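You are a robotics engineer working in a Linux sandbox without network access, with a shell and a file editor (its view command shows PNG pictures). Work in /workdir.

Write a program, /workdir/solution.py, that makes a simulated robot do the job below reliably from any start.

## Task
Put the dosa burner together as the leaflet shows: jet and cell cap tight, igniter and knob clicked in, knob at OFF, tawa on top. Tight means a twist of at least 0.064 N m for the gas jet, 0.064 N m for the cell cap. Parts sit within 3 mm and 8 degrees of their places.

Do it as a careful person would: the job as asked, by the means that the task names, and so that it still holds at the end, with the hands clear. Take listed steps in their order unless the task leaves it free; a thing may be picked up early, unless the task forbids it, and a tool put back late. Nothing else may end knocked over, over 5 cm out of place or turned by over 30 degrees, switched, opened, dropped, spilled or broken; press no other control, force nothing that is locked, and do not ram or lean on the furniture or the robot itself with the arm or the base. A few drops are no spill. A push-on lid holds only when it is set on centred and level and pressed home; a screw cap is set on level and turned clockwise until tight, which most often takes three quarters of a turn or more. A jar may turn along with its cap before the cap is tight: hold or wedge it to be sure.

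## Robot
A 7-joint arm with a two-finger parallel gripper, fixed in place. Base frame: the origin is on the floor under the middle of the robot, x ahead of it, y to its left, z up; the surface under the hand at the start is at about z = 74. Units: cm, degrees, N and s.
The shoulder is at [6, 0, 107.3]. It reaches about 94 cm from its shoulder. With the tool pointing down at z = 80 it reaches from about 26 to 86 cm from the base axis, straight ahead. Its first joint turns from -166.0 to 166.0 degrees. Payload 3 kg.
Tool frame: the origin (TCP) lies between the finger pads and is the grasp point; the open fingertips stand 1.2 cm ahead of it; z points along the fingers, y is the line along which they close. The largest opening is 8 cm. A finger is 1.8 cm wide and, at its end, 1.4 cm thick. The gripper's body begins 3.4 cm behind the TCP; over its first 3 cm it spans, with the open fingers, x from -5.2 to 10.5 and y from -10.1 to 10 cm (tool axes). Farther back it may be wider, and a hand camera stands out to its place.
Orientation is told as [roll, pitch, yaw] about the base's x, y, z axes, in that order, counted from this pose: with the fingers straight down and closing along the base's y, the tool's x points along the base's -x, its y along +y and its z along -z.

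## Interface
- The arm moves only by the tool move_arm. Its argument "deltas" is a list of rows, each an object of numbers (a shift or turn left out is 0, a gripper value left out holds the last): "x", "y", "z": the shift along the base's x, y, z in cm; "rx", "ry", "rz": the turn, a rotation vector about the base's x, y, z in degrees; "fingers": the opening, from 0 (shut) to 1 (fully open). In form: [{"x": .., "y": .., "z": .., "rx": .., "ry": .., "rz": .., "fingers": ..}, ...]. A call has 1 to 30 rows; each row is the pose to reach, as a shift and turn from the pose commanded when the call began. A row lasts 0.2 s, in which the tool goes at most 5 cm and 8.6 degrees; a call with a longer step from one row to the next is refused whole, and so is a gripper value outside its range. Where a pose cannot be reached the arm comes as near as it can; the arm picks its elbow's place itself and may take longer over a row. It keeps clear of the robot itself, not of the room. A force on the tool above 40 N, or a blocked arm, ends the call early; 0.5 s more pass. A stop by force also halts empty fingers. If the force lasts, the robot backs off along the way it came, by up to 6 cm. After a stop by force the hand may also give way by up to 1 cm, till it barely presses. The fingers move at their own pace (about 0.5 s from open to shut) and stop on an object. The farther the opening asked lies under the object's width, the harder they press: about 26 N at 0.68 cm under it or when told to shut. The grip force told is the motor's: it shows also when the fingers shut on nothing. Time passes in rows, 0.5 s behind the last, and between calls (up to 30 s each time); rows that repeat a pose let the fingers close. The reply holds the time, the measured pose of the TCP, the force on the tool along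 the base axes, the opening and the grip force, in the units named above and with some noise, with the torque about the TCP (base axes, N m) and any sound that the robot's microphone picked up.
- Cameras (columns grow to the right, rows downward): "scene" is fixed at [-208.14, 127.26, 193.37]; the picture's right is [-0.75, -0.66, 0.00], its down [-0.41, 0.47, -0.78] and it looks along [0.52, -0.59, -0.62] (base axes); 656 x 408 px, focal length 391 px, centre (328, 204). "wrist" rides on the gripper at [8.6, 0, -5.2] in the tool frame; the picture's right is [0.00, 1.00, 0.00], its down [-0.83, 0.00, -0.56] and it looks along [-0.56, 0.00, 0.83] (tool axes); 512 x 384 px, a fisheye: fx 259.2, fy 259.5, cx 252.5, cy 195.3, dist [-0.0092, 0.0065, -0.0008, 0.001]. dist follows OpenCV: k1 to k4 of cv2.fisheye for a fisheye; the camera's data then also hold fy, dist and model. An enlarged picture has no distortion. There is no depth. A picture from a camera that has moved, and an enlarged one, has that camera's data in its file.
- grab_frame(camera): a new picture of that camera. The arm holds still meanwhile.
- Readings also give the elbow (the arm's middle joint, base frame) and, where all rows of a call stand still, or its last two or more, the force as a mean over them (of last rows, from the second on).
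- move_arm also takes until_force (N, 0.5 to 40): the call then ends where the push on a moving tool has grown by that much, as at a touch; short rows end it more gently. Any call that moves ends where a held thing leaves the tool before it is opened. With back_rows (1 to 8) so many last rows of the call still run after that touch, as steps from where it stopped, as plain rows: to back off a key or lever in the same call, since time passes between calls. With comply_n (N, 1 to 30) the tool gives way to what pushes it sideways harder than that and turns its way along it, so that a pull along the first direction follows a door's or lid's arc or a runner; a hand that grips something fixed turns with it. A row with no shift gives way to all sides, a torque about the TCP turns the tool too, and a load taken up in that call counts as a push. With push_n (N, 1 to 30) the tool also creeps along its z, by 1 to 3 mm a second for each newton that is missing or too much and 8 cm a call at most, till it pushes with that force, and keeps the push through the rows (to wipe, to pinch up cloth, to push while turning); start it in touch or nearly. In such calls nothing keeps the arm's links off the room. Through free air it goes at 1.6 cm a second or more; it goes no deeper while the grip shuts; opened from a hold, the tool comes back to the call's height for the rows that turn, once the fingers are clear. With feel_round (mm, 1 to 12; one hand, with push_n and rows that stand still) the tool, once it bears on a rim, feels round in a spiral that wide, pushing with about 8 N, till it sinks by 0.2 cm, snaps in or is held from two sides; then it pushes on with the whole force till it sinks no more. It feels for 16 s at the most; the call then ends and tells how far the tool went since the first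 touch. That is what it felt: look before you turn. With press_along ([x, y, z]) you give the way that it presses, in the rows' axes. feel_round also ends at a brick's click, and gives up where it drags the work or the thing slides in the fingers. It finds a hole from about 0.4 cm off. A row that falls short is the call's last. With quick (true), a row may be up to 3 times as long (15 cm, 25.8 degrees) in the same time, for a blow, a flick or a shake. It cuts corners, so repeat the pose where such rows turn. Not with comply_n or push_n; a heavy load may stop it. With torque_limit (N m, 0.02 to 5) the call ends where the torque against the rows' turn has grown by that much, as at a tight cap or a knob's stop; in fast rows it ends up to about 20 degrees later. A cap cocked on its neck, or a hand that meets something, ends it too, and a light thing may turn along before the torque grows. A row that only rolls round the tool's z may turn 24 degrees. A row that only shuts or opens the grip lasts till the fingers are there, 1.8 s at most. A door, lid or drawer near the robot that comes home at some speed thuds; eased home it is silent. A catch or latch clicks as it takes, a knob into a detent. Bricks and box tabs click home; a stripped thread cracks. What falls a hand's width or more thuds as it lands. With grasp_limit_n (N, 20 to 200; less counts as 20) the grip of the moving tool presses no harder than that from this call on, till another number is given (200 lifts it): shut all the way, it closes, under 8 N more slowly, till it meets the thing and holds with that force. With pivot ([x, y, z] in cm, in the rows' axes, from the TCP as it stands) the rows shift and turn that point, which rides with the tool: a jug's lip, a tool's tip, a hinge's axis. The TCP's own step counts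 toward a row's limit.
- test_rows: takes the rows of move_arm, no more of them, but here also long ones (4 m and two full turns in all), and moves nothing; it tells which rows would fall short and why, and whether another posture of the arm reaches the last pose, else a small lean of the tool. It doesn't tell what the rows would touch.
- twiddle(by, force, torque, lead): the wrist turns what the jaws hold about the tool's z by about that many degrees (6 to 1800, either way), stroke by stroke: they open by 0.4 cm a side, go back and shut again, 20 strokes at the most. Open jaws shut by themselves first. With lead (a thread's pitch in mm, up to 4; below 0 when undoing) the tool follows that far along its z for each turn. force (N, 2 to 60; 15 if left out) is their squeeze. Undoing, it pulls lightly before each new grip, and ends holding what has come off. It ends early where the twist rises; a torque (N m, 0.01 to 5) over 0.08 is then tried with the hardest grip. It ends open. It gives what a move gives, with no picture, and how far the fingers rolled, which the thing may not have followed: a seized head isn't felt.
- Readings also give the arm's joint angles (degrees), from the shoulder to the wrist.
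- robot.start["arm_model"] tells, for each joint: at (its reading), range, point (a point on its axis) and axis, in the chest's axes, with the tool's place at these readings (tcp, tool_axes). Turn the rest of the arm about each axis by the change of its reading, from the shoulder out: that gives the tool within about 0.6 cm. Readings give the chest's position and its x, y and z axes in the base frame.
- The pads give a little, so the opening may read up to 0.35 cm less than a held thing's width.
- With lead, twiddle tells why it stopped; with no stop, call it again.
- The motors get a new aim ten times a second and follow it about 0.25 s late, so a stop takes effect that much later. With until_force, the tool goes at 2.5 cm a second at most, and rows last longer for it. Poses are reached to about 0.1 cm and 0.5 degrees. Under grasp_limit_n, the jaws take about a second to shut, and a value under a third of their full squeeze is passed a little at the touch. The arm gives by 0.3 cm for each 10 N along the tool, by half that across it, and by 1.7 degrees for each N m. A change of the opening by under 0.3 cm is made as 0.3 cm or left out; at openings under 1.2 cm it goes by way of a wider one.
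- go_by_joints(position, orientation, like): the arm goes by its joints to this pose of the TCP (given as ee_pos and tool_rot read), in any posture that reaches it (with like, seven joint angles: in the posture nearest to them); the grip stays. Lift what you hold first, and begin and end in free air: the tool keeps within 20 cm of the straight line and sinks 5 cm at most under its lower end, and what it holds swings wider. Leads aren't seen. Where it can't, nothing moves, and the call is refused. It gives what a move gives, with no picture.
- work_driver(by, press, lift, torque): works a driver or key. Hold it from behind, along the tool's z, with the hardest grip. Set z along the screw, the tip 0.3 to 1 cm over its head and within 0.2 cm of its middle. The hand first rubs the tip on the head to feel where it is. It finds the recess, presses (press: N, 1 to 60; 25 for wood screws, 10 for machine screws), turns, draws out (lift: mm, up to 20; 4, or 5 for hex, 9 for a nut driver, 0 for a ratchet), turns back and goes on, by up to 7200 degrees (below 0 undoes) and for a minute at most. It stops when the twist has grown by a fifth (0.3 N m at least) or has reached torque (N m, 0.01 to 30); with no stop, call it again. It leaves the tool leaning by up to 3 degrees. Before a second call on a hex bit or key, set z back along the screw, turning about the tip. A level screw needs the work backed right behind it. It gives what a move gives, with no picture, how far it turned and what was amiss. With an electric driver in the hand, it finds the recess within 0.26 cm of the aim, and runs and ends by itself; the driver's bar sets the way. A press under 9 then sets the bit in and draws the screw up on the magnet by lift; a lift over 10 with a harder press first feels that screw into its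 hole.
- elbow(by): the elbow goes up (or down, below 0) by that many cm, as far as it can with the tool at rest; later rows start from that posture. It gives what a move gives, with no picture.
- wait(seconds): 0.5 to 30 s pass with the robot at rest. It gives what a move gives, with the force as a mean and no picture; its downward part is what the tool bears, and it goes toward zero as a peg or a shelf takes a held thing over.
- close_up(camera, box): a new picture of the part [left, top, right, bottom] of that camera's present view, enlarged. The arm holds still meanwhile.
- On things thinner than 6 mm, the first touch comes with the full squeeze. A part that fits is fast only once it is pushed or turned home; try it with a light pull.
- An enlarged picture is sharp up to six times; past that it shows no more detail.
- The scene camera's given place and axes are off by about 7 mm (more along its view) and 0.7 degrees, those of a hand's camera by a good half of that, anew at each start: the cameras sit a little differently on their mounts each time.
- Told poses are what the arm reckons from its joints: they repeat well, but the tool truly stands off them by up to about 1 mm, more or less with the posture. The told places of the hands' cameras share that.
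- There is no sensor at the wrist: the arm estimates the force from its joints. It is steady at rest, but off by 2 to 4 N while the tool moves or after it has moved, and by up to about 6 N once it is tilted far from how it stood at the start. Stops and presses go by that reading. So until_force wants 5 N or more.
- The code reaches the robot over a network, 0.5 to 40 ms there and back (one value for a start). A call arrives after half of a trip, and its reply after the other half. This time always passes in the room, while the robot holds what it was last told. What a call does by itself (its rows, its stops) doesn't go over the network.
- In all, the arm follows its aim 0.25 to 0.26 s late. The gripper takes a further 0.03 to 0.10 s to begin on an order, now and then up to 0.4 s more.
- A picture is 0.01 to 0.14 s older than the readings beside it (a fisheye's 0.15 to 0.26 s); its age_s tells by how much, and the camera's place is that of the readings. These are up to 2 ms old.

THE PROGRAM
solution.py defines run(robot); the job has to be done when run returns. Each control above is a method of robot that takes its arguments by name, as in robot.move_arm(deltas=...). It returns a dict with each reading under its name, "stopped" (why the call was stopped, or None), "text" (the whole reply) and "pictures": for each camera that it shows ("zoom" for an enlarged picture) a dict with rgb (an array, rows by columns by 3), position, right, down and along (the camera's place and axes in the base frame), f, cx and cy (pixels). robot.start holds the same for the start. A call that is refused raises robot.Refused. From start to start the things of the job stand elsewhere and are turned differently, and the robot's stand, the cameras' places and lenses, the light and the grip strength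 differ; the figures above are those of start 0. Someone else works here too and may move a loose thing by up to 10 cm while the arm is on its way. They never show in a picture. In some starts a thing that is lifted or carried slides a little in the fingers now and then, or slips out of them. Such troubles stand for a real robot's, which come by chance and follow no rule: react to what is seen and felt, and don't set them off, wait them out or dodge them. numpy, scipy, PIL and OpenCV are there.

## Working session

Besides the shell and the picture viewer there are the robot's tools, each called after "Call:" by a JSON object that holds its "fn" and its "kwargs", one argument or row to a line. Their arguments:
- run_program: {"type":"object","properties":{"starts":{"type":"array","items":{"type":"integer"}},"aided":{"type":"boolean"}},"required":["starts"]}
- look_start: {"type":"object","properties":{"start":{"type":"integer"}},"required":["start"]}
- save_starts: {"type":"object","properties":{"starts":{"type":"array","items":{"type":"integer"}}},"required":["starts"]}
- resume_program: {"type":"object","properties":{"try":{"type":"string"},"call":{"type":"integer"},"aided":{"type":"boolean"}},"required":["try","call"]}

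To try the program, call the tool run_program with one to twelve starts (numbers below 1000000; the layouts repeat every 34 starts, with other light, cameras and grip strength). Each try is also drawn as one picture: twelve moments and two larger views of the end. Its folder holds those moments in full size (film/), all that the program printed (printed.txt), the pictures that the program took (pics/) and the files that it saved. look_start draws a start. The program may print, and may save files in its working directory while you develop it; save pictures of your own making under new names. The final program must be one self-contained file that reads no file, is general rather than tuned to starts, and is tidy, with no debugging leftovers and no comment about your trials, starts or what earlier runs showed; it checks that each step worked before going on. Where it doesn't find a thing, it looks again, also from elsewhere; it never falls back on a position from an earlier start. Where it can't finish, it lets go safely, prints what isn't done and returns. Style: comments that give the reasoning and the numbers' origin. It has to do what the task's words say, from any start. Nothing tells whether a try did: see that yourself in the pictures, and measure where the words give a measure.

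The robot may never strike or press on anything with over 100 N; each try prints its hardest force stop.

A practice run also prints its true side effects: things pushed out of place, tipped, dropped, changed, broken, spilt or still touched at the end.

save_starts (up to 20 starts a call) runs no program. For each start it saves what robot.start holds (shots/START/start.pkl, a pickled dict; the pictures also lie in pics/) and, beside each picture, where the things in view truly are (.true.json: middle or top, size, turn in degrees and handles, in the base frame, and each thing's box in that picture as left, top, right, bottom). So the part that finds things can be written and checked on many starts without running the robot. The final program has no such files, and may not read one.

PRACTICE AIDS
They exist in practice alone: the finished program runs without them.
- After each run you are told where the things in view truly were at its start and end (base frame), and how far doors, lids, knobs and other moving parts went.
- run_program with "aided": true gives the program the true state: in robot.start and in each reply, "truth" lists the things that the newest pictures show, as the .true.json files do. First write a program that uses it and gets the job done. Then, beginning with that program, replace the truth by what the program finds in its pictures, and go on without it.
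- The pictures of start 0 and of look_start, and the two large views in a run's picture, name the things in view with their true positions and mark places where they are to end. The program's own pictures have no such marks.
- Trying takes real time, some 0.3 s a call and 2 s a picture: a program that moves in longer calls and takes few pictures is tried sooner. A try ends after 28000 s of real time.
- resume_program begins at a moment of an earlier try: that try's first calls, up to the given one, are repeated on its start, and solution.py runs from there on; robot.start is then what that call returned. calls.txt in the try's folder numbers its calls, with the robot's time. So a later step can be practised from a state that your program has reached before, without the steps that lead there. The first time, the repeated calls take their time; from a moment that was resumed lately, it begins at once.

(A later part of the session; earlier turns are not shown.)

```bash
cd /workdir && cat dev/src/50_arm.py dev/src/55_room.py
```

```text
# ---------------------------------------------------------------- the arm

SHOULDER = np.array([6.0, 0.0, 107.3])
TIP = 1.2                   # the fingertips stand this far ahead of the TCP
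FULL_WIDTH = 8.0
# The wrist camera in the tool frame, as the robot's description gives it.
CAMERA = Pose((8.6, 0, -5.2), np.column_stack([(0, 1, 0), (-0.827, 0, -0.562), (-0.562, 0, 0.827)]))


class Trouble(Exception):
    """A step did not go as it should."""


class Missing(Trouble):
    """The whole table has been searched in vain."""


def azimuth(p):
    return bearing(p - SHOULDER)


def tool_pose(p, yaw, pitch=0.0):
    """Fingers down, the camera behind them as seen along yaw; pitch > 0 points them ahead."""
    return Pose(p, turn("z", yaw) @ turn("y", -pitch) @ TOOL_DOWN)


def aimed_at(spot, yaw, pitch, distance):
    """The tool pose at which the camera has a spot a little above the picture's middle, clear of the fingers."""
    return tool_pose(spot, yaw, pitch) @ Pose(-CAMERA(distance * unit((0, -0.12, 1))))


def stereo(tool, aside):
    return [tool @ Pose((0, y, 0)) for y in (-aside, aside)]


def lean_and_yaw(pose):
    """Splits a tool pose into its lean off the vertical (rotation vector) and its yaw. The yaw
    is counted so that it never crosses the last joint's stop, 225 degrees left of the arm."""
    z = pose.R[:, 2]
    lean = unit(np.cross(-UP, z)) * angle_between(-UP, z)
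    yaw = bearing(-(from_rotvec(lean).T @ pose.R)[:, 0])
    middle = azimuth(pose.p) + 45
    return lean, middle + wrap(yaw - middle)


def lean_of(pose):
    return 180 - pose.tilt


def twist_of(pose):
    return lean_and_yaw(pose)[1] - azimuth(pose.p)


def stretch(pose):
    """Distance from shoulder to wrist. By the arm model the wrist lies 20.7 behind the TCP and
    8.8 beside the tool's axis, and the elbow is straight at 71.9."""
    d = pose((0, 0, -20.7)) - SHOULDER
    along = d @ pose.R[:, 2]
    return float(np.hypot(along, np.sqrt(d @ d - along ** 2) - 8.8))


def reachable(pose):
    """The last joint allows a twist of -119 to 209 degrees; pointing down, the tool reaches in to 26."""
    return stretch(pose) < 71.0 and -100 < twist_of(pose) < 200 and np.hypot(*pose.p[:2]) > 27


def path(start, goal, speed, ease=True):
    """Poses for the rows along a straight line; speed in cm/s."""
    (lean0, yaw0), (lean1, yaw1) = lean_and_yaw(start), lean_and_yaw(goal)
    degrees = abs(yaw1 - yaw0) + np.linalg.norm(lean1 - lean0)
    rows = max(np.linalg.norm(goal.p - start.p) / (0.2 * speed), degrees / min(7.5, 0.6 * speed), 1)
    n = int(np.ceil(rows * (1.25 if ease else 1)))
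    pace = np.minimum(1, np.minimum(np.arange(n) + 0.5, n - 0.5 - np.arange(n)) / (0.2 * n)) if ease else np.ones(n)
    return [Pose(start.p + s * (goal.p - start.p),
                 from_rotvec(lean0 + s * (lean1 - lean0)) @ turn("z", yaw0 + s * (yaw1 - yaw0)) @ TOOL_DOWN)
            for s in np.cumsum(pace) / pace.sum()]


class Arm:
    """Turns goals in the base frame into calls, and keeps the latest readings."""

    def __init__(self, robot):
        self.robot = robot
        self.mount, self.tint = np.zeros(6), np.zeros(2)
        self.clicks = 0             # how many snaps the microphone has picked up
        self.read(robot.start)
        self.aim = self.tool        # the pose last commanded, from which rows count
        self.lens = self.picture().data

    def ask(self, control, **arguments):
        try:
            return getattr(self.robot, control)(**arguments)
        except self.robot.Refused as refusal:
            raise Trouble(f"{control} was refused: {refusal}") from None

    def read(self, reply):
        R = Rotation.from_euler("xyz", reply["tool_rot"], degrees=True).as_matrix() @ TOOL_DOWN
        self.tool, self.width, self.joints = Pose(reply["ee_pos"], R), reply["width"], reply["joint angles"]
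        self.clicks += any(sound in str(reply.get("heard", "")) for sound in ("snap", "click"))
        return reply

    def call(self, control, **arguments):
        """A control that leaves the arm at a pose of its own choosing."""
        reply = self.read(self.ask(control, **arguments))
        self.aim = self.tool
        return reply

    def rows(self, poses):
        return [dict(zip(("x", "y", "z", "rx", "ry", "rz"),
                         map(float, np.r_[p.p - self.aim.p, to_rotvec(p.R @ self.aim.R.T)]))) for p in poses]

    def manages(self, goal):
        """Whether the wrist's joints allow a strong lean, which only the robot can tell."""
        if lean_of(goal) < 20:
            return True
        poses = path(self.aim, goal.raised(8), 22, ease=False)[::-3][::-1] + [goal]
        return "every row is in reach" in self.ask("test_rows", deltas=self.rows(poses))["text"]

    def follow(self, poses, width=None, **options):
        """One row for each pose. Returns why the arm stopped early, or None."""
        for first in range(0, len(poses), 20):      # 20 rows stay under half a turn
            batch = poses[first:first + 20]
            rows = self.rows(batch)
            if width is not None:
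                for row in rows:
                    row["fingers"] = float(np.clip(width / FULL_WIDTH, 0, 1))
            reply = self.read(self.ask("move_arm", deltas=rows, **options))
            why = reply["stopped"] or ("the pose is out of reach" if "out of reach" in reply["text"] else None)
            self.aim = self.tool if why or "push_n" in options else batch[-1]
            if why:
                return why
        return None

    def move(self, *goals, speed=22.0, width=None):
        """Through free air, by way of all goals."""
        poses = []
        for goal in goals:
            poses += path(poses[-1] if poses else self.aim, goal, speed)
        why = self.follow(poses, width)
        if why:
            raise Trouble(f"the arm stopped on its way: {why}")

    def rise_to(self, z):
        """Straight up, and as much towards the shoulder as a stretched arm needs for that."""
        if self.aim.p[2] < z:
            goal = self.aim.raised(z - self.aim.p[2])
            self.move(goal.moved(unit((SHOULDER - goal.p) * (1, 1, 0)) * 1.2 * max(0, stretch(goal) - 70.5)))

    def wait(self, seconds=0.5):
        self.read(self.ask("wait", seconds=seconds))

    def rest(self):
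        """A halt in free air. There the arm stands where it is told, so the count starts afresh."""
        self.wait()
        self.aim = self.tool

    def settle(self):
        """Lets the arm come to rest and takes out what is left of its lag."""
        goal = self.aim
        self.wait()
        if np.linalg.norm(self.tool.p - goal.p) > 0.02 or np.linalg.norm(to_rotvec(self.tool.R @ goal.R.T)) > 0.25:
            self.aim = self.tool
            self.follow([goal] * 3)

    def lower(self, distance, force, speed=0.8):
        """Straight down till the push has grown by force. True if it did."""
        why = self.follow(path(self.aim, self.aim.raised(-distance), speed, ease=False), until_force=force)
        if why and ("left the tool" in why or "out of reach" in why):
            raise Trouble(why)
        return bool(why)

    def grip(self, width):
        self.follow([self.aim] * 3, width)

    def untangle(self):
        """Long turns and leans swing the elbow out to the side, where the joints meet their stops
        sooner. High above the table the arm goes back to a posture in one upright plane."""
        if abs(self.joints[2]) > 50 or abs(self.joints[4]) > 60:
            heading = azimuth(self.aim.p)
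            high = tool_pose(SHOULDER + turn("z", heading) @ (42, 0, 5), heading)
            self.rise_to(100)
            self.move(high)
            self.call("go_by_joints", position=high.p.tolist(), orientation=[0, 0, heading],
                      like=[heading, -20, 0, 130, 0, 60, 0])

    def picture(self):
        picture = self.ask("grab_frame", camera="wrist")["pictures"]["wrist"]
        return View(picture, self.mount, self.tool, self.width, self.tint)

    def close_up(self, points, margin):
        """An enlarged picture that holds these points and margin cm round them."""
        lens = self.lens
        camera = self.tool @ CAMERA @ Pose(self.mount[3:], from_rotvec(self.mount[:3]))
        q = camera.inv()(np.reshape(points, (-1, 3)))
        uv = np.array([lens["cx"], lens["cy"]]) + lens["f"] * fisheye_map(q, lens["dist"])
        pad = (margin * lens["f"] / np.linalg.norm(q, axis=1))[:, None]
        size = np.array(lens["rgb"].shape[1::-1])
        low, high = (uv - pad).min(0), (uv + pad).max(0)
        half = np.clip((high - low).max() / 2, 40, 180)     # 80 px give the sixfold that is still sharp
        middle = np.clip((low + high) / 2, half, size - half)
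        box = [int(v) for v in np.r_[middle - half, middle + half]]
        picture = self.ask("close_up", camera="wrist", box=box)["pictures"]["zoom"]
        return View(picture, self.mount, self.tool, self.width, self.tint)


# ---------------------------------------------------------------- keeping the hand clear

SHEET_RIM = np.array([(x, y, 0) for x in np.linspace(-SHEET_X, SHEET_X, 35) for y in (SHEET_FRONT, SHEET_BACK)] +
                     [(x, y, 0) for x in (-SHEET_X, SHEET_X) for y in np.linspace(SHEET_FRONT, SHEET_BACK, 39)])
LEAFLET = np.array([(x, LEAFLET_Y, z) for x in range(-10, 50, 2) for z in range(-6, 12, 2)])


def hand_outline(width):
    """The hand as seen from ahead: rectangles (x from, to, y from, to) and how far each reaches
    along z. A finger thickens from 1.4 at its tip to 2.7; then come the palm, the box behind it
    and the camera, all from the robot's description."""
    w = width / 2
    fingers = [(-0.9, 0.9, *sorted((s * w, s * (w + thick))), front)
               for thick, front in ((1.5, TIP), (1.75, 0.9), (2.0, 0.3), (2.3, -0.4), (2.7, -1.2)) for s in (-1, 1)]
    return np.array(fingers + [(-2.2, 2.2, -10.2, 10.2, -3.4), (-3.2, 3.2, -10.2, 10.2, -4.4),
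                               (-5.2, 0, -4, 4, -4.4), (0, 10.5, -2.5, 2.5, -4.0)])


def hand_corners(width):
    return np.array([(x, y, front) for *sides, front in hand_outline(width) for x in sides[:2] for y in sides[2:]])


def clearance(tool, width, points):
    """Least distance of the points from the hand, and from its way in along the tool's z; 3 at most."""
    q = tool.inv()(points)
    q = q[(q[:, 2] < TIP + 3) & (np.abs(q[:, 0] - 2.6) < 11) & (np.abs(q[:, 1]) < 13.5)]
    if not len(q):
        return 3.0
    box = hand_outline(width)[:, None]
    gaps = np.stack([np.maximum(box[..., 0] - q[:, 0], q[:, 0] - box[..., 1]),
                     np.maximum(box[..., 2] - q[:, 1], q[:, 1] - box[..., 3]), q[:, 2] - box[..., 4]])
    return float(min(3.0, np.min(np.linalg.norm(np.maximum(gaps, 0), axis=0) + np.minimum(gaps.max(0), 0))))


def room_for(tool, width, points):
    """Clearance of a hand that comes straight down to a pose."""
    return min(clearance(tool.raised(h), width, points) for h in ((0,) if lean_of(tool) < 3 else (0, 0.8, 2, 4)))


# Ways of doing a thing are compared by costs; 1 is about as bad as a finger that comes within 3.5 mm of something.
def posture_cost(tool):
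    """An upright hand is the most accurate, and the camera was calibrated at little twist."""
    return lean_of(tool) / 45 + abs(twist_of(tool)) / 500 if reachable(tool) else np.inf


def room_cost(room):
    """Things are known to 0.2 cm, so less room than that may be a touch, and -0.2 surely is."""
    return max(0, 1 - room) + 12 * max(0, 0.35 - room) + 0.05 * (3 - room) if room > -0.2 else np.inf


def near(points, spot, distance):
    return points[np.linalg.norm(points[:, :2] - spot[:2], axis=1) < distance]


def within(points, pose, low, high, margin=0.0):
    """Which points lie over or under the rectangle from low to high in the pose's frame."""
    q = pose.inv()(points)[..., :2]
    return np.all((q > np.subtract(low, margin)) & (q < np.add(high, margin)), axis=-1)


# ---------------------------------------------------------------- ways to take hold

MOST_LEAN = 47      # beyond this the palm meets the surface on which the fingertips stand
UPRIGHT = 35        # a part that is tilted less can be taken as if it stood


class Grasp(NamedTuple):
    held: Pose          # the part in the tool frame, once the fingers are shut
    width: float        # the opening then
    kind: tuple         # grasps of one kind can go to the same goals
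    seats: bool         # whether the part can go straight into its seat
    cost: float = 0.0
    skew: float = 0.0   # degrees by which shutting turns the part
    spare: float = 1.4  # how much wider the fingers are on the way in

    def tool(self, pose):
        return pose @ self.held.inv() @ level((0, 0, 0), self.skew)

    @property
    def opening(self):
        return min(FULL_WIDTH, self.width + self.spare + abs(self.skew) / 30)


def pinch(name, slant, tips):
    """The tool in a round part's frame, its z turned by slant from the part's -z towards its x. From
    the head or the foot the pads' corners stop short of the far end, and from the side short of the
    far flank, so that they miss the surface on which the part stands or lies."""
    s, c = np.sin(np.radians(slant)), np.cos(np.radians(slant))
    past = 0.9 * s      # how far the pads' front edge passes the axis; they are 1.8 wide
    if 45 <= slant <= 135:
        past = min(past, radius_of(name) - 0.1 - 0.9 * abs(c))
    if slant <= 45:
        z = (SIDE_TIPS.get(name, tips) if slant == 45 else tips) + 0.9 * s
    elif slant < 135:
        z = waist_of(name) - past * c / s
    else:
        z = 2 * middle_of(name)[2] - 0.12 - 0.9 * s
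    return tool_pose((past, 0, z), 0, slant) @ Pose((0, 0, -TIP))


def round_grasps(name, pose, tips, width, spins=None):
    """Across a diameter. A part that lies is taken with a level line between the fingers."""
    standing = abs(wrap(pose.tilt, 180)) < UPRIGHT
    if spins is None:
        spins = bearing(pose.R.T @ -UP) + np.arange(0, 360, 7.5 if standing else 360)
    for slant in range(0, 181, 15):
        # A screw is turned about the tool's own axis; the others go in slantwise too. A stubby part
        # that has fallen over is stood up first, as it sits too askew in the pads.
        seats = slant <= (0 if name in PITCH_MM else 45) and (pose.tilt < UPRIGHT or name in LONG + WIDE)
        for flip in (0, 180) if slant % 180 or not standing else (0,):
            tool = pinch(name, slant, tips) @ level((0, 0, 0), flip)
            for spin in spins:
                kind = (width, slant, flip, spin if name in PERIOD and seats else 0)
                yield Grasp((level((0, 0, 0), spin) @ tool).inv(), width, kind, seats)


def cramped_grasps(name, grasp):
    """For a slim part that lies close to something or far away: off its middle, askew, or by its two
    ends, which lets the hand lean across it."""
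    length, axis = 2 * middle_of(name)[2], grasp.held(UP * waist_of(name))
    ends = level((0, 0, 0), 90) @ Pose(-axis) @ grasp.held @ Pose(UP * waist_of(name) - middle_of(name))
    for shift in (0, -0.4, 0.4):
        for skew in (0, -12, 12, -24, 24):
            yield grasp._replace(held=grasp.held.moved((shift, 0, 0)), skew=skew, cost=abs(shift) + abs(skew) / 25)
        for lean in range(-45, 46, 15):
            # As in pinch(), the pads' lowest corner stays 0.1 above what the part lies on.
            s, c = np.sin(np.radians(lean)), np.cos(np.radians(lean))
            x = 1.3 * shift - 0.5 * s
            depth = TIP - (radius_of(name) - 0.1 - 0.9 * abs(s) - x * s) / c
            if depth < TIP - 0.1:
                yield Grasp(Pose((x, 0, depth), turn("y", lean)) @ ends, length - 0.1, (length, lean, grasp.kind[2]),
                            False, 1.3 + abs(shift))


def grasps(name, pose):
    """All ways to take a part as it stands, with the fingers wide and narrow on their way in."""
    tips, width = HOLDS[name]
    if name == "tawa":
        # The round handle would let 8 N of pan swing down. Held by the flat strap, with the hand
        # leaning 8 degrees, the handle bears on the camera's housing and the pan hangs level.
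        ways = [Grasp((level((12.8, 0, 0), 180) @ pinch(name, 8, tips)).inv(), width, (width, 8), True)]
    elif name == "stand":
        # One of its four arms near the inner end, so that the stand hangs nearly level.
        ways = [way._replace(held=way.held @ Pose((-4.7, 0, 0)) @ level((0, 0, 0), arm)) for arm in (45, 135, 225, 315)
                for way in round_grasps(name, pose, tips, width, (0, 180)) if way.kind[1] <= 15]
    elif name == "knob":
        ways = [way._replace(kind=way.kind[:3], seats=False, cost=0.5) for way in round_grasps(name, pose, *KNOB_BASE)]
        ways += [way for way in round_grasps(name, pose, tips, width, (90, 270)) if way.seats]      # by its bar
    else:
        ways = list(round_grasps(name, pose, tips, width))
    ways = [way for way in ways if lean_of(way.tool(pose)) < MOST_LEAN]
    if radius_of(name) < 1.5 and abs(pose.tilt - 90) < 15:
        ways += [other for way in ways if way.kind[1] == 90 for other in cramped_grasps(name, way)]
    return ways + [way._replace(spare=0.8, cost=way.cost + 0.45) for way in ways]
```

```bash
cd /workdir && cat dev/src/60_job.py
```

```text
# ---------------------------------------------------------------- knowing where things are

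class Bench:
    """What is known of the table, and the looks that keep it up to date."""

    def __init__(self, arm):
        self.arm = arm
        self.body = None
        self.doubtful = True    # the body has to be measured before it is relied on
        self.boards = []        # (pose, half size)
        self.holders = {}       # name of the part: pose of its holder
        self.loose = {}         # name: pose where the part was last seen or let go
        self.lost = {}          # name: spot near which it must be
        self.fitted = {}        # name: pose in the body's frame

    # -- what stands in the way of the hand or of the camera

    def seat(self, name, yaw=None):
        pose = self.body @ level((*SEATS[name].xy, SEATS[name].home), SEATS[name].yaw)
        return pose if yaw is None else level(pose.p, yaw)

    def landmarks(self):
        return BODY + [Placed(solid, at) for name, at in self.fitted.items() for solid in SHAPES[name]]

    def neighbours(self, *but):
        return [(SHAPES[other], pose) for other, pose in self.loose.items() if other not in but] + \
               [(HOLDERS[other], pose) for other, pose in self.holders.items()]

    def things(self, name, spot):
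        """All but the named part that may hide something near the spot."""
        return [(shape, pose) for shape, pose in self.neighbours(name) if np.linalg.norm((pose.p - spot)[:2]) < 24] + \
               [(CASE + (self.landmarks() if self.over_sheet(spot, 8) else []), self.body)]

    def obstacles(self, spot=None, *but):
        """Points on all but the named parts. Round a spot on the sheet its rim is left out, as the
        fingertips are meant to come close to the sheet there."""
        rim = self.body(SHEET_RIM)
        points = np.concatenate([pose(skin_of(shape)) for shape, pose in self.neighbours(*but)] +
                                [self.body(skin_of(self.landmarks()))])
        if spot is None:
            return np.r_[points, rim]
        if spot[2] > SHEET_Z - 4 and self.over_sheet(spot):
            rim = rim[np.linalg.norm((rim - spot)[:, :2], axis=1) > 5]
        return near(np.r_[points, rim, self.body(LEAFLET)], spot, 24)

    def over_sheet(self, points, margin=0.0):
        return within(points, self.body, (-SHEET_X, SHEET_FRONT), (SHEET_X, SHEET_BACK), margin)

    def ground(self, points, margin=0.0):
        """The height of the board or the table under these points."""
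        on_board = [within(points, pose, np.negative(half), half, margin) for pose, half in self.boards]
        return np.where(np.any(on_board, axis=0), BOARD_Z, TABLE_Z)

    def sunk(self, tool, width):
        """How much higher the hand has to be to stay 1 mm above sheet, boards and table."""
        corners = tool(hand_corners(width))
        floor = np.where(self.over_sheet(corners, 0.2), SHEET_Z, self.ground(corners, 0.25))
        return max(0.0, float(np.max(floor + 0.1 - corners[:, 2])))

    def on_the_brink(self, name, pose):
        """Whether a part lies on its side within 1.5 cm of its board's edge."""
        spot = ground_under(name, pose)
        return abs(pose.tilt - 90) < 15 and abs(spot[2] - BOARD_Z) < 0.5 and self.ground(spot, -1.5) < BOARD_Z

    def resting(self, name, pose):
        """The pose with what is known of resting things put in: a part that is nearly level is level,
        and it lies on the table, a board or the sheet if it is nearly there."""
        off = wrap(pose.tilt, 90)
        if abs(off) > 4:
            return pose
        pose = nudged(pose, np.r_[0, 0, 0, unit(np.cross(pose.R[:, 2], UP)) * off], middle_of(name))
        low = ground_under(name, pose)[2]
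        in_holder = name in LONG and pose.tilt < 45
        return next((pose.raised(z - low) for z in (TABLE_Z, BOARD_Z, SHEET_Z) if abs(z - low) < 0.25 and not in_holder), pose)

    # -- getting about

    def travel(self, goal, width=None, load=None):
        """Up, across and down, no higher than it takes."""
        arm, start = self.arm, self.arm.aim
        points = self.obstacles(None, load and load.name)
        held = skin(load.name, load.pose) if load else np.zeros((1, 3))
        line = goal.p[:2] - start.p[:2]
        share = np.clip((points[:, :2] - start.p[:2]) @ line / (line @ line + 1e-9), 0, 1)
        aside = np.linalg.norm(points[:, :2] - start.p[:2] - share[:, None] * line, axis=1)
        top = points[aside < 3 + max(11, np.linalg.norm(held, axis=1).max()), 2].max(initial=BOARD_Z + 1.2)
        outline = np.r_[held, hand_corners(FULL_WIDTH)]
        z = top + 1.5 - min((outline @ tool.R[2]).min() for tool in [start] + path(start, goal, 22))
        ways = [pose.raised(z - pose.p[2]) for pose in (start, goal) if pose.p[2] < z]
        if width and start.p[2] < z:
            arm.move(ways.pop(0))       # the fingers open only when they are clear
        arm.move(*ways, goal, width=width, speed=15.0 if load else 22.0)
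        arm.rest()

    def viewpoint(self, name, targets, distance):
        """A tool pose from which the camera sees the targets from about this far, with few of them hidden."""
        spot = (targets.min(0) + targets.max(0)) / 2
        points, things = self.obstacles(spot), self.things(name, spot)
        best = np.inf, None
        for more, pitch, twist in product((0, 4, 8, 14), (0, 15, 30, -15), (0, 45, -45, 90, -90, 135, 180)):
            tool = aimed_at(spot, azimuth(spot) + twist, pitch, distance + more)
            cost = 2 * posture_cost(tool) + more / 10
            if cost < best[0] and all(reachable(side) and clearance(side, FULL_WIDTH, points) > 1.2 for side in stereo(tool, 3)):
                cost += 4 * covered(tool(CAMERA.p), targets, things).mean()
                best = min(best, (cost, tool), key=lambda b: b[0])
        if best[1] is None:
            raise Trouble("the place is out of reach")
        return best[1]

    # -- the body

    def find_body(self):
        """Where it was last; else the hand looks round from high up, first ahead and then to both sides."""
        arm, first = self.arm, azimuth(self.arm.tool.p)
        arm.rise_to(100)
        if self.body and self.confirm_body(self.body):
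            return
        confirm = self.confirm_body if self.body else self.calibrate
        for reach, aside in product((42, 56), (0, 35, -35, 70, -70)):
            heading = float(np.clip(first + aside, -150, 150))
            arm.move(tool_pose(SHOULDER + turn("z", heading) @ (reach, 0, 8), heading))
            arm.rest()
            for score, body in body_guesses(arm.picture(), self.landmarks())[:2]:
                if score > 0.35 and confirm(body):
                    return
        raise Trouble("the burner's body is not to be seen")

    def body_view(self, body, twist, pitch, distance, aside=0):
        """A close-up of boss, socket, tube and stem from one side, if the arm gets there."""
        tool = aimed_at(body((0, -6, 0)), body.yaw + 90 + twist, pitch, distance) @ Pose((0, aside, 0))
        if not reachable(tool):
            return []
        self.arm.move(tool)
        self.arm.rest()
        return [self.arm.close_up(body(MARKS), 2.5)]

    def confirm_body(self, body):
        """Fits the body closely. The round burner would fit at any turn, so the fittings at the front decide."""
        shape = self.landmarks()
        views = self.body_view(body, 0, 0, 27)
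        body = fitted_level(views, shape, body, 1.0)
        front = TUBE + STEM + [Placed(SHAPES[name][0], at) for name, at in self.fitted.items() if at.p[1] < 0]
        if not views or support(views[0], shape, body)[0] < 0.25 or support(views[0], front, body)[0] < 0.2:
            return False
        for name, pose in self.loose.items():       # what lies on it has gone along
            if pose.p[2] > SHEET_Z - 4 and self.over_sheet(pose.p):
                self.loose[name] = body @ self.body.inv() @ pose
        self.body, self.doubtful = body, False
        return True

    def calibrate(self, body):
        """Views from several sides give the camera's true place on its mount, since its errors turn
        with the hand and the body's do not. Only sidesteps tell a twisted camera from a turned body.
        True if the views agree."""
        views = self.body_view(body, 0, -25, 31) + self.body_view(body, 0, 20, 24)
        for twist, aside in product((-70, 0, 70, 140), (-8, 8)):
            views += self.body_view(body, twist, 0, 24, aside)
        if len(views) < 5:
            return False

        def sights(x):
            for view in views:
                view.remount(x[3:])
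            return [(view, BODY, level(body.p + (x[0], x[1], 0), body.yaw + x[2]), ()) for view in views]

        # First each view finds the body by itself, then all edges are fitted together.
        spread = np.array([1, 1, 2, 0.5, 0.5, 0.5, 0.5, 0.5, 0.9])      # the mount's, from the robot's description
        seen = [view.project(fitted_level([view], BODY, best_shift(view, BODY, body, 3.5, 0.2)[1], 0.6)(MARKS))
                for view in views]
        x = least_squares(lambda x: np.r_[x / spread, np.ravel([view.project(pose(MARKS)) - uv for
                                                                (view, _, pose, _), uv in zip(sights(x), seen)]) / 2],
                          np.zeros(9), loss="soft_l1").x
        x = x + adjust(lambda step: sights(x + step), spread, np.repeat((0.6, 0.4, 0.3, 0.2, 0.1, 0.06), 2))
        if np.median([support(*sight)[0] for sight in sights(x)]) < 0.35:
            return False
        self.body, self.doubtful = sights(x)[0][2], False
        self.arm.mount, self.arm.tint = x[3:], np.median([tint_of(view, self.body) for view in views], axis=0)
        return True

    def follow_body(self, views, others):
        """Follows the body's creep under twisting and pressing, from what close-ups show of it.
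        It becomes doubtful if it should show there and does not."""
        shape = self.landmarks()
        if support(views[0], shape, self.body, others)[1] > 60:
            x = adjust(lambda x: [(view, shape, self.body.moved((*x, 0)), others) for view in views],
                       (0.15, 0.15), (0.4, 0.3, 0.2, 0.1, 0.07, 0.05, 0.03))
            if support(views[0], shape, self.body.moved((*x, 0)), others)[0] > 0.2:
                self.body = self.body.moved((*x, 0))
            else:
                self.doubtful = True

    # -- looking for loose parts

    def vacant(self, name, points, piled=False):
        """Which points the part can be at: on the table round the body, short of the leaflet, and not in
        the place of another part. The stand is an open frame, and what has fallen may lie on a flat part."""
        ok = within(points, self.body, (-60, -32), (60, LEAFLET_Y - 2))
        for other, pose in self.loose.items():
            if other != name and "stand" not in (name, other) and not (piled and (name in WIDE or other in WIDE)):
                ok &= np.linalg.norm((points - pose(middle_of(other)))[..., :2], axis=-1) > radius_of(other)
        return ok

    def spots(self, view, name, fallen=False):
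        """(score, pose) of what looks like the part in a wide picture, best first."""
        grounds = (WOOD, CLOTH, IRON, ENAMEL) if fallen else (WOOD, CLOTH)
        found = []
        for contrast, spot in patches(view, name, BOARD_Z, grounds,
                                      lambda grid: self.vacant(name, grid, fallen) & ~self.over_sheet(grid, -1.5), 4):
            sight = spot - view.camera.p        # along which it lies lower, if it is beside the boards
            found.append((contrast, spot + sight * (self.ground(spot) - BOARD_Z) / sight[2]))
        if fallen:
            found += patches(view, name, SHEET_Z, (STEEL, ENAMEL), lambda grid: self.over_sheet(grid), 2)
        ways = flat_ways(name) if fallen else plain_ways(name)
        fits = [(contrast, identify([view], name, spot, 1.2, ways, self.things(name, spot))) for contrast, spot in found]
        return sorted(((fit.merit * np.sqrt(contrast), fit.pose) for contrast, fit in fits), key=lambda f: -f[0])

    def overview(self, x, y, distance=36):
        """A wide picture of the table round a place in the body's frame; from 36 cm a whole board fits in."""
        spot = self.body((x, y, BOARD_Z - SHEET_Z))
        self.travel(self.viewpoint(None, spot + dots(2, 0.5), distance), FULL_WIDTH)
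        return self.arm.picture()

    def survey(self):
        """Both boards. The surest finds take their places first, so that none passes for another part."""
        views = []
        for x, half in BOARDS:
            view = self.overview(x, -4)
            rough = rectangles(view, BOARD_Z, WOOD, half, self.body.yaw + np.arange(-16, 17, 2), 1)
            self.boards += [(fitted_level([view], [rectangle(*half)], pose, 1.0), half) for pose in rough]
            views.append(view)
        for least in (0.3, 0.075):
            found = [(score * (0.5 if name == "igniter" else 1), name, pose)      # any highlight is white
                     for name in SEATS if name not in self.loose
                     for view in views for score, pose in self.spots(view, name) if score > least]
            for _, name, pose in sorted(found, key=lambda f: -f[0]):
                if name not in self.loose and self.vacant(name, pose(middle_of(name))):
                    self.loose[name] = pose
        for name in SEATS:      # all of them now, as each is in the way of its neighbours
            if name not in self.loose:
                self.search(name, self.body.p)

    def search(self, name, spot):
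        """Wide pictures from ever other places, beginning at the spot, and a close look at what they show.
        Returns the close-ups, or None."""
        x, y, _ = self.body.inv()(spot)
        places = [(30, -5), (-30, -5), (0, -6), (15, -4), (-15, -4), (36, -16), (-36, -16), (24, 9), (-24, 9),
                  (45, 5), (-45, 5), (0, -22), (0, 14)]
        refuted = []
        for place in [(x, y, 26)] + sorted(places, key=lambda p: np.hypot(p[0] - x, p[1] - y)):
            try:
                guesses = [pose for score, pose in self.spots(self.overview(*place), name, True) if score > 0.05 and
                           all(np.linalg.norm(pose.p - other.p) > 1.5 for other in refuted)]
                for guess in guesses[:2]:
                    refuted.append(guess)
                    views = self.examine(name, guess, expected=False)
                    if views:
                        return views
            except Trouble as trouble:
                print(f"looking for the {name}: {trouble}")
        return None

    def locate(self, name):
        """The part's pose and two close-ups of it."""
        views = name in self.loose and self.examine(name, self.loose[name])
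        views = views or self.search(name, self.lost.get(name, self.body.p))
        if not views:
            raise Missing("it is nowhere to be seen")
        return self.loose[name], views

    def lose(self, name, spot):
        self.loose.pop(name, None)
        self.lost[name] = spot

    # -- looking closely

    def examine(self, name, guess, expected=True, again=True):
        """Close-ups of a guess from two places, which together tell the height. Returns them if it is there."""
        arm, self.loose[name] = self.arm, guess
        distance = max(17, 8 + 2 * radius_of(name))
        points = skin(name, guess)
        views = []
        for tool in stereo(self.viewpoint(name, points[::len(points) // 24], distance), 3):
            self.travel(tool, FULL_WIDTH)
            views.append(arm.close_up(points, 1.8))
        wide = arm.picture()
        strength, count = support(wide, self.landmarks() + SHEET, self.body, self.neighbours())
        seated = np.linalg.norm(guess(middle_of(name)) - self.seat(name)(middle_of(name))) < 1.2
        if seated:
            self.follow_body(views, [(SHAPES[name], guess)])
        if again and (self.doubtful or count > 80 and strength < 0.15):
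            self.find_body()
            return self.examine(name, self.loose[name], expected, again=False)
        self.review(wide, name)
        fit = self.fit_near(name, views, guess, seated)
        # Little may show of a part that has just been put in its seat, so less proof will do there.
        if fit.merit < STILL_THERE if seated and expected else \
                fit.merit < FOUND or self.shows_through(views[0], name, fit.pose):
            self.lose(name, guess.p)
            return None
        self.loose[name] = fit.pose
        self.note_holder(name, wide)
        return views

    def fit_near(self, name, views, guess, seated):
        """The guess itself, the ways of lying flat, and if none is convincing, the ways of leaning on something."""
        others, spot = self.things(name, guess.p), ground_under(name, guess)
        guesses = [guess] + [self.seat(name, guess.yaw).raised(h) for h in (0, 0.3, 0.6, 0.9) if seated]
        fits = [judged(views, name, refined(views, name, pose, (0.2, 0.2, 0.3, 2, 2, 3), 0.3, others), others)
                for pose in guesses]
        fits.append(identify(views, name, spot, 1.2, flat_ways(name), others))
        if likeliest_of(fits).merit < (FOUND if seated else SURE):
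            fits += [identify(views, name, spot + UP * up, 1.5, leaning_ways(name), others) for up in (0, 1.2)]
        return likeliest_of(fits)

    def shows_through(self, view, name, pose):
        """Whether the burner's edges that the part would hide are plainly there. Then it is the burner
        itself that looks like the part, as the pan's collar looks like the cup."""
        (whole, n), (rest, m) = (support(view, self.landmarks(), self.body, front)
                                 for front in ((), [(SHAPES[name], pose)]))
        return n - m > 12 and (whole * n - rest * m) / (n - m) > 0.45

    def review(self, view, but):
        """Checks the other parts that a wide picture shows, and follows those that have been moved."""
        for name in sorted(set(self.loose) - {but}, key=radius_of, reverse=True):
            pose = self.loose[name]
            others, middle = self.things(name, pose.p), pose(middle_of(name))[None]
            if np.linalg.norm((middle - view.camera.p)[0, :2]) > 22 or not view.shows(middle, 12)[0] \
                    or covered(view.camera.p, middle, others)[0]:
                continue
            old = judged([view], name, refined([view], name, pose, (0.3, 0.3, 0.1, 0, 0, 3), 0.4, others), others).merit
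            for score, new in self.spots(view, name)[:1] if old < FOUND else []:
                if score > 0.15 and np.linalg.norm(new.p - pose.p) < 14 and judged([view], name, new, others).merit > old + 0.1:
                    self.loose[name] = new

    def note_holder(self, name, view):
        """A long part stands in its holder or has fallen near it; the fingers must miss the holder."""
        pose = self.loose[name]
        if name in HOLDERS and name not in self.holders and abs(ground_under(name, pose)[2] - BOARD_Z) < 0.6:
            spot = Pose((*pose(middle_of(name))[:2], BOARD_Z))
            if pose.tilt > 45:
                spot = best_shift(view, HOLDERS[name], spot, 6.5, 0.1)[1]
                if support(view, HOLDERS[name], spot, [(SHAPES[name], pose)])[0] < 0.3:
                    return
            self.holders[name] = spot
```

```bash
cd /workdir && cat dev/src/70_work.py
```

```text
# ---------------------------------------------------------------- choosing a grasp and where to go with it

TURNING_SPOT = (0, -12.3, 0)    # on the sheet's front edge, where the camera can hang lower than the sheet
DETOUR = 2.0                    # the cost of laying a part there and taking it afresh
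CLEARING = 2.5                  # the cost of moving another part out of the way first


class Load(NamedTuple):
    name: str
    pose: Pose          # in the tool frame
    width: float


def let_go_height(load):
    """The fingertips stay 0.2 above the cell's tube, so a hand that holds it low lets it go sooner."""
    tips = load.pose.inv()(hand_corners(load.width)[:8])[:, 2].min()
    return max(SEATS[load.name].let_go, 0.9 - tips) if load.name == "cell" else SEATS[load.name].let_go


def quarters(pose):
    """0 for a part that stands, 1 for one that lies, 2 for one on its head."""
    return int((pose.tilt + 40) // 90)


class Planner:
    """Goals are (cost, pose of the part)."""

    def __init__(self, bench):
        self.arm, self.bench = bench.arm, bench
        self.missed = []        # tool poses at which a grasp failed
        self.cleared = []       # the parts that were moved out of the way
        self.turns = []         # (name, quarters before, quarters after) of what was laid on the turning spot

    def seatings(self, load):
        """Every pose in which the part is right. The hand is judged a little higher up, as the holds
        are made to bring the fingertips close to the seat."""
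        seat, step = SEATS[load.name], PERIOD[load.name][0] if load.name in PERIOD else 7.5
        return [(0, self.bench.body @ level((*seat.xy, let_go_height(load) + 0.6), seat.yaw + yaw))
                for yaw in np.arange(0, 360, step)]

    def layings(self, load, now):
        """Poses on the turning spot for a part that is taken at the pose now. The hand leans 45 degrees
        either way, so each visit can turn the part a quarter further towards standing."""
        name, spot, goals = load.name, self.bench.body(TURNING_SPOT), []
        rights_itself = np.degrees(np.arctan2(radius_of(name), middle_of(name)[2])) - 8
        there = np.linalg.norm(ground_under(name, now) - spot) < 2.5
        for twist, pitch in product(range(-96, 200, 8), range(-45, 46, 15)):
            pose = tool_pose(spot, azimuth(spot) + twist, pitch) @ load.pose
            rest = 0 if pose.tilt < rights_itself else 90 if abs(pose.tilt - 90) < 12 else 180 if pose.tilt > 168 else None
            # The wrist manages the next lean best along a line 16 degrees to the left of the arm's.
            askew = abs(wrap(foot_bearing(pose) - azimuth(spot) - 16, 360 if name in LONG else 180)) if rest == 90 else 0
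            if rest is not None and rest < now.tilt + 45 and askew < 10:
                no_gain = (there and abs(rest - now.tilt) < 20) + self.turns.count((name, quarters(now), quarters(pose)))
                unsteady = name in LONG and rest == 0
                goals.append((DETOUR + rest / 30 + abs(pose.tilt - rest) / 20 + askew / 40 + 2 * no_gain + 8 * unsteady,
                              stood(name, pose, spot)))
        return goals

    def parkings(self, name, now, blocked=None):
        """The roomiest places on the boards for a part as it rests, if possible a hand's half
        length from the part that it blocks. They keep 5 cm from the edges."""
        flat = now if quarters(now) else level(now.p, now.yaw)
        spots = np.array([board((x, y, 0)) for board, half in self.bench.boards
                          for x in np.arange(5 - half[0], half[0] - 5, 1.5)
                          for y in np.arange(5 - half[1], half[1] - 5, 1.5)])
        outline = (skin(name, flat) - ground_under(name, flat))[::9, :2]
        things = cKDTree(self.bench.obstacles(None, name)[:, :2])
        space = np.minimum(things.query(spots[:, None, :2] + outline)[0].min(1),
                           things.query(spots[:, :2])[0] - radius_of(name))
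        ease = np.minimum(space, 10)
        if blocked is not None:
            ease = np.minimum(ease, np.linalg.norm(spots[:, None, :2] + outline - blocked[:2], axis=-1).min(1) - 8)
        costs = np.linalg.norm(spots - now.p, axis=1) / 40 - ease / 3
        return [(costs[i], stood(name, level((0, 0, 0), yaw) @ flat, spots[i]))
                for i in [i for i in np.argsort(costs) if space[i] > 0.8][:6]
                for yaw in range(0, 360, 360 if name == "tawa" else 15)]

    def on_spot(self, name):
        """Another part that takes up the turning spot, or None."""
        return next((other for other, pose in self.bench.loose.items()
                     if other != name and len(near(skin(other, pose), self.bench.body(TURNING_SPOT), 3.5))), None)

    def hand_cost(self, tool, width, points):
        """A hand that would touch the ground may stay up to 0.4 higher, where the pads still bear."""
        sunk = self.bench.sunk(tool, width)
        return 2 * sunk + room_cost(room_for(tool.raised(sunk), width, points)) if sunk < 0.4 else np.inf

    def best_goal(self, load, goals):
        """The cost and the pose of the goal that suits the hand best."""
        options = [(cost + posture_cost(pose @ load.pose.inv()), pose) for cost, pose in goals]
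        best, points = (np.inf, None), {}
        for cost, pose in sorted(options, key=lambda option: option[0]):
            if cost < best[0]:
                tool, place = pose @ load.pose.inv(), tuple(np.round(pose.p / 4))
                if place not in points:
                    points[place] = self.bench.obstacles(pose.p, load.name)
                cost += self.hand_cost(tool, load.width + 0.9, points[place])
                if cost < best[0] and self.arm.manages(tool):
                    best = cost, pose
        return best

    def best_grasp(self, name, pose, way_on, without=None):
        """The cost, the grasp that costs least here and on its way on together, and whether that way
        leads to the seat. way_on(load, seats) gives the last two for a kind of grasp."""
        points = self.bench.obstacles(pose.p, name, without)
        options = [(grasp.cost + posture_cost(grasp.tool(pose)), grasp) for grasp in grasps(name, pose)]
        best, onward = (np.inf, None, None), {}
        for cost, grasp in sorted(options, key=lambda option: option[0]):
            if cost + onward.get(grasp.kind, (0,))[0] >= best[0]:
                continue
            tool = grasp.tool(pose)
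            cost += self.hand_cost(tool, grasp.opening, points)
            cost += 1.5 * sum(np.linalg.norm(tool.p - other.p) < 1 and np.linalg.norm(to_rotvec(tool.R @ other.R.T)) < 20
                              for other in self.missed if not without)
            if cost < best[0] and grasp.kind not in onward:
                onward[grasp.kind] = way_on(Load(name, grasp.held, grasp.width), grasp.seats)
            if cost < best[0] and cost + onward[grasp.kind][0] < best[0] and self.arm.manages(tool):
                best = cost + onward[grasp.kind][0], grasp, onward[grasp.kind][1]
        return best

    def plan(self, name, pose, due):
        """The grasp, whether it leads to the seat, and another part that is better moved first, or None."""
        def way_on(load, seats):
            straight = self.best_goal(load, self.seatings(load))[0] if seats and due else np.inf
            if straight < DETOUR or name in WIDE:
                return straight, True
            detour = self.best_goal(load, self.layings(load, pose))[0]
            return min(straight, detour), straight < detour

        cost, grasp, to_seat = self.best_grasp(name, pose, way_on)
        blocker = self.on_spot(name) if grasp and not to_seat else None
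        for other, at in self.bench.loose.items() if cost > CLEARING else ():
            if other != name and len(near(skin(other, at), pose.p, 14)):
                cleared = self.best_grasp(name, pose, way_on, other)[0] + CLEARING * (1 + self.cleared.count(other))
                if cleared < cost:
                    cost, blocker = cleared, other
        if not grasp and not blocker:
            raise Trouble("the hand cannot get at it")
        return grasp, to_seat, blocker


# ---------------------------------------------------------------- putting it together

TOUCH = 6.0     # N; the force reading is off by up to 4 N on the move
TIGHT = 0.1     # N m; half as much again as the 0.064 asked, and still within the jaws' friction
PRESSES = (15, 23, 30)      # N; push fits take 5 to 25, so no harder than it takes
# How far a part may be off its seat: sideways and too high (cm), tilted and turned (degrees). The task
# allows 0.3 and 8; a third of that is kept for the error of seeing unless corrections bring no gain.
CAREFUL, ASKED = (0.2, 0.22, 5, 5), (0.3, 0.3, 8, 8)


class Job:
    def __init__(self, robot):
        self.arm = Arm(robot)
        self.bench = Bench(self.arm)
        self.planner = Planner(self.bench)
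        self.load = None
        self.failed = False     # the last step went wrong
        self.fast = set()       # screwed parts that are tight and clicked ones that have clicked
        self.clicks = 0         # the count of snaps when the present part was taken

    # -- taking and letting go

    def pick(self, name, pose, views, grasp):
        arm, bench = self.arm, self.bench
        tool = grasp.tool(pose)
        # A second look from just above shows that it is still there. The tawa is too big to show from so near.
        above = 6.0 if name == "tawa" else 2.0 + skin(name, pose)[:, 2].max() - tool((0, 0, TIP))[2]
        bench.travel(tool.raised(above), grasp.opening)
        view, others = arm.close_up(skin(name, pose), 1.2), bench.things(name, pose.p)
        pose = refined([*views, view], name, pose, (0.2, 0.2, 0.2, 1, 1, 2), 0.3, others)
        if judged([view], name, pose, others).merit < STILL_THERE:
            raise Trouble("it is no longer where it was")
        pose = bench.loose[name] = bench.resting(name, pose)
        tool = grasp.tool(pose)
        goal = tool.raised(min(0.4, bench.sunk(tool, grasp.opening)))
        arm.move(goal.raised(above - 1), speed=5)
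        if arm.lower(above - 1, TOUCH, 2.5):
            if arm.tool.p[2] > goal.p[2] + 0.3:
                self.planner.missed.append(tool)
                raise Trouble("a finger met something on its way down")
            arm.move(arm.aim.raised(0.15), speed=2)
        arm.settle()
        # Shutting centres the part between the fingers; along the pads it stays as it is.
        held = grasp.held.moved(arm.tool.inv()(tool.p) * (1, 0, 1))
        arm.grip(0)
        arm.wait()
        if abs(arm.width - grasp.width) > 0.3:
            self.planner.missed.append(tool)
            shut = arm.width
            arm.grip(max(grasp.opening, shut + 0.6))
            raise Trouble(f"the fingers shut to {shut:.1f} cm, not {grasp.width:.1f}")
        self.load, self.clicks = Load(name, held, grasp.width), arm.clicks
        self.fast.discard(name)
        # What lies against the body's wall comes away from it as it rises.
        low = skin(name, pose)[skin(name, pose)[:, 2] < SHEET_Z - 1]
        walled = name != "cell" or pose.tilt > 45
        wall = min(bench.body(SHEET_RIM), key=lambda point: np.linalg.norm(point - pose.p))
        away = unit((pose(middle_of(name)) - wall) * (1, 1, 0)) if walled and bench.over_sheet(low, 0.8).any() else 0 * UP
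        arm.move(arm.aim.moved(2 * UP + 1.5 * away), speed=5)

    def release(self):
        """Opens just enough to be free, and rises till the fingers are above the part."""
        arm, load = self.arm, self.load
        pose = self.bench.loose[load.name] = arm.tool @ load.pose
        self.load = None
        arm.grip(load.width + 0.9)
        arm.rest()
        arm.move(arm.aim.raised(max(2, 2.5 + skin(load.name, pose)[:, 2].max() - arm.aim.p[2])), speed=6)

    def set_down(self, pose):
        """Lays what is held on a surface and lets go."""
        if pose is None:
            raise Trouble("the hand cannot set it down")
        self.bench.travel((pose @ self.load.pose.inv()).raised(2), load=self.load)
        self.arm.lower(2.5, TOUCH, 1.5)
        self.release()

    def put_aside(self):
        """To the turning spot, more upright if that can be; a wide part goes back to a board."""
        load, planner = self.load, self.planner
        before = self.bench.loose[load.name]
        if load.name in WIDE or planner.on_spot(load.name):
            return self.set_down(planner.best_goal(load, planner.parkings(load.name, before))[1])
        pose = planner.best_goal(load, planner.layings(load, before))[1]
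        self.set_down(pose)
        planner.turns.append((load.name, quarters(before), quarters(pose)))

    def clear_away(self, name, blocked):
        """Moves a part that is in the hand's way to the spot blocked."""
        bench, planner = self.bench, self.planner
        planner.cleared.append(name)
        pose, views = bench.locate(name)
        pose = bench.resting(name, pose)
        goals = planner.parkings(name, pose, blocked)
        grasp = planner.best_grasp(name, pose, lambda load, _: (planner.best_goal(load, goals)[0] + 4, False))[1]
        if not grasp:
            raise Trouble(f"the {name} is in the way and cannot be moved")
        self.pick(name, pose, views, grasp)
        self.set_down(planner.best_goal(self.load, goals)[1])

    def recover(self):
        """After a step has failed: gets clear, and frees the hand or finds what has left it."""
        arm, bench, load = self.arm, self.bench, self.load
        arm.wait()
        arm.aim = arm.tool
        if load and arm.width < load.width - 0.35:
            bench.lose(load.name, (arm.tool @ load.pose).p)
            self.load = None
        arm.rise_to(min(arm.aim.p[2] + 4, 100))
        if self.load:
            if load.name not in WIDE and bench.doubtful:
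                bench.find_body()
            self.put_aside()
        elif load:
            bench.search(load.name, bench.lost[load.name])

    # -- seating

    def sight_in(self):
        """One close-up of the held part over its seat. Both are measured in the same picture,
        so what is left of the camera's error drops out."""
        arm, bench, load = self.arm, self.bench, self.load
        name, seat = load.name, SEATS[load.name]
        view = arm.close_up(np.r_[skin(name, arm.tool @ load.pose), bench.body([(*seat.xy, max(0, seat.home))])], 1.2)
        held = in_hand(view, name, load.pose)
        if held is None:
            raise Trouble("it does not show in the fingers as it should")
        self.load = load._replace(pose=held)
        bench.follow_body([view], [(SHAPES[name], arm.tool @ held)])
        if bench.doubtful:
            raise Trouble("the body is not where it was")

    def insert(self):
        """Brings the held part down into its seat."""
        arm, bench, name = self.arm, self.bench, self.load.name
        seat = SEATS[name]
        goal = self.planner.best_goal(self.load, self.planner.seatings(self.load))[1]
        if goal is None:
            raise Trouble("the hand cannot bring it to its seat like this")
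        yaw = (bench.body.inv() @ goal).yaw

        def tool_at(height):
            return bench.body @ level((*seat.xy, height), yaw) @ self.load.pose.inv()

        def foot():
            return (arm.tool @ self.load.pose).p[2] - SHEET_Z

        bench.travel(tool_at(seat.entry + 1.2), load=self.load)
        for _ in range(3):
            if name != "tawa":      # its handle blinds the camera
                self.sight_in()
            # A part is screwed on about the tool's own axis, and between strokes the jaws must find it again.
            held = self.load.pose
            if name in PITCH_MM and (held.tilt < 176.5 or abs(held.p[0]) > 0.15 or held.p[2] > TIP + HOLDS[name][0] + 0.35):
                raise Trouble("it sits too askew in the fingers to be screwed on")
            depth = let_go_height(self.load)
            arm.move(tool_at(seat.entry + 0.5), speed=3)
            arm.settle()
            touched = arm.lower(seat.entry + 0.5 - depth + (0 if name in LONG else 0.5), TOUCH)
            if touched and foot() > (seat.entry + depth) / 2 and name not in (*PITCH_MM, "stand", "tawa"):
                arm.follow([arm.aim] * 5, push_n=9, feel_round=2, press_along=[0, 0, -1])
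                arm.wait()
            if foot() < max(depth + 0.4, seat.entry - 0.3) or name == "tawa":
                return
            arm.move(arm.aim.raised(seat.entry + 1.2 - foot()), speed=3)
            arm.rest()
        raise Trouble("it does not go in")

    def reach_round(self, name, pose, yaw):
        """Brings the open fingers round a part that stands on its thread or stem."""
        tips, width = HOLDS[name]
        tool = tool_pose(self.bench.seat(name).p * (1, 1, 0) + UP * (pose.p[2] + tips + TIP), yaw)
        self.bench.travel(tool.raised(3), width + 1.2)
        if self.arm.lower(3, TOUCH, 2):
            raise Trouble("a finger met something on its way down")

    def tighten(self, name):
        """With the fingers round a screwed part: clockwise till the twist rises. That takes about three
        turns, so a rise that comes sooner has to come twice."""
        arm, turned = self.arm, 0
        self.load, self.bench.loose[name] = None, self.bench.seat(name)
        if name in self.fast:       # tight yet not down: it is cocked and has to start again
            self.fast.remove(name)
            arm.call("twiddle", by=-720, force=30, lead=-PITCH_MM[name])
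        for _ in range(8):          # whole turns keep the wrist off its stop
            reply = arm.call("twiddle", by=360, force=15, torque=TIGHT, lead=PITCH_MM[name])
            turned += reply["fingers rolled"]
            if reply["stopped"] and (turned > 900 or reply["fingers rolled"] < 45):
                break
        arm.move(arm.aim.raised(6), speed=6, width=HOLDS[name][1] + 1.4)
        if "twist" not in (reply["stopped"] or ""):
            raise Trouble("it does not get tight")
        self.fast.add(name)

    def press(self, name, pose):
        """Presses a part home with the fingertips. The igniter's electrode passes between them."""
        arm, (height, opening) = self.arm, CLICKED[name]
        tool = tool_pose(pose(UP * height) + UP * TIP, self.bench.body.yaw + 90)
        self.bench.travel(tool.raised(2), opening)
        arm.move(tool.raised(0.9), speed=4)
        arm.settle()
        if not arm.lower(1.5, TOUCH):
            raise Trouble("the fingers found nothing to press")
        before = arm.clicks
        for force in PRESSES:
            if arm.clicks == before:
                arm.follow([arm.aim] * 6, push_n=force)
        arm.move(arm.aim.raised(4), speed=5)
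        arm.rest()
        if arm.clicks == self.clicks:
            raise Trouble("it does not click")
        self.fast.add(name)

    def turn_off(self, pose):
        """Turns the knob on its stem till its mark is at OFF."""
        arm, bench = self.arm, self.bench
        self.reach_round("knob", pose, pose.yaw + 90)
        arm.grip(0)
        arm.follow(path(arm.aim, tool_pose(arm.aim.p, bench.body.yaw + 90), 4), torque_limit=0.3)
        arm.grip(HOLDS["knob"][1] + 1.2)
        arm.move(arm.aim.raised(4), speed=6)
        bench.loose["knob"] = bench.seat("knob")

    # -- the steps

    def faults(self, name, pose):
        """How far a part is off its seat: sideways and too high (cm), tilted and turned (degrees)."""
        seat, at = SEATS[name], self.bench.body.inv() @ pose
        turned = abs(wrap(at.yaw - seat.yaw, PERIOD[name][0])) if name in PERIOD else 0
        return np.array([np.linalg.norm(at(middle_of(name))[:2] - seat.xy), at.p[2] - seat.home, at.tilt, turned])

    def advance(self, name, tolerance):
        """Looks at the part and takes it one step further. True once it is seen to be right."""
        bench = self.bench
        pose, views = bench.locate(name)
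        off = self.faults(name, pose)
        # All but stand and tawa nest with under 1 mm of play once they are down. What seems more is
        # the body's creep, which cannot be followed where a part hides its own seat.
        creep = np.array([0 if name in ("stand", "tawa") else 0.4, 0, 0, 0])
        if np.all(off - creep < tolerance) and (name in self.fast or name not in (*PITCH_MM, *CLICKED)):
            bench.fitted[name] = level((*SEATS[name].xy, SEATS[name].home), wrap(pose.yaw - bench.body.yaw))
            del bench.loose[name]
            return True
        # What is fast is never pulled at: the body would come along.
        fast = name in self.fast and off[0] < 1 and off[2] < 20
        if name == "knob" and fast and off[3] > tolerance[3]:
            self.turn_off(pose)
        elif name in CLICKED and (fast or np.all(off < (0.35, 0.5, 10, 8))):
            self.press(name, pose)
        elif name in PITCH_MM and (fast or np.all(off < (0.25, 0.75, 6, 1))):
            self.reach_round(name, pose, bench.body.yaw + 90)
            self.tighten(name)
        else:
            self.carry(name, pose, views)
        return False

    def carry(self, name, pose, views, due=True):
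        """From where it is to its seat, or to the turning spot if it has to be taken afresh or is not due."""
        pose = self.bench.resting(name, pose)
        grasp, to_seat, blocker = self.planner.plan(name, pose, due)
        if blocker:
            return self.clear_away(blocker, pose.p)
        self.pick(name, pose, views, grasp)
        if not to_seat:
            return self.put_aside()
        self.insert()
        if name in PITCH_MM:
            return self.tighten(name)
        self.release()
        self.bench.loose[name] = self.bench.seat(name, self.bench.loose[name].yaw)

    def secure(self, name):
        """A part that lies on its board's brink rolls off at the first jolt, perhaps to where no finger
        reaches. It waits on the turning spot instead. True once it is safe."""
        pose, views = self.bench.locate(name)
        if not self.bench.on_the_brink(name, pose):
            return True
        self.carry(name, pose, views, due=False)
        return False

    def persist(self, name, step, goes):
        """Repeats step(go) till it tells of success, and tidies up after each mishap."""
        for go in range(goes):
            try:
                if self.failed:
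                    self.recover()
                self.arm.untangle()
                if self.bench.doubtful:
                    self.bench.find_body()
                self.failed = False
                if step(go):
                    return True
            except Trouble as trouble:
                print(f"{name}: {trouble}")
                self.failed = True
                if isinstance(trouble, Missing):
                    break
        return False

    def fit(self, name):
        """One step of the leaflet. A part on its head takes five goes, which leaves room for mishaps."""
        return self.persist(name, lambda go: self.advance(name, CAREFUL if go < 5 else ASKED), 16)

    def leave(self):
        """Whatever has happened, the hand ends empty and well above the table."""
        try:
            if self.load:
                self.recover()
        except Trouble:
            if self.load:       # straight down onto whatever is there
                self.arm.lower(self.arm.aim.p[2] - TABLE_Z, TOUCH, 2.5)
                self.release()
        self.arm.rise_to(108)


def run(robot):
    job = Job(robot)
    try:
        job.bench.find_body()
        job.bench.survey()
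        job.persist("igniter", lambda _: job.secure("igniter"), 4)
        all(job.fit(name) for name in SEATS)        # each part needs those before it
    except Trouble as trouble:
        print(trouble)
    try:
        job.leave()
    except Trouble as trouble:
        print(f"leaving: {trouble}")
    missing = [name for name in SEATS if name not in job.bench.fitted]
    print(f"not done: {', '.join(missing)}" if missing else "the burner is assembled")
```

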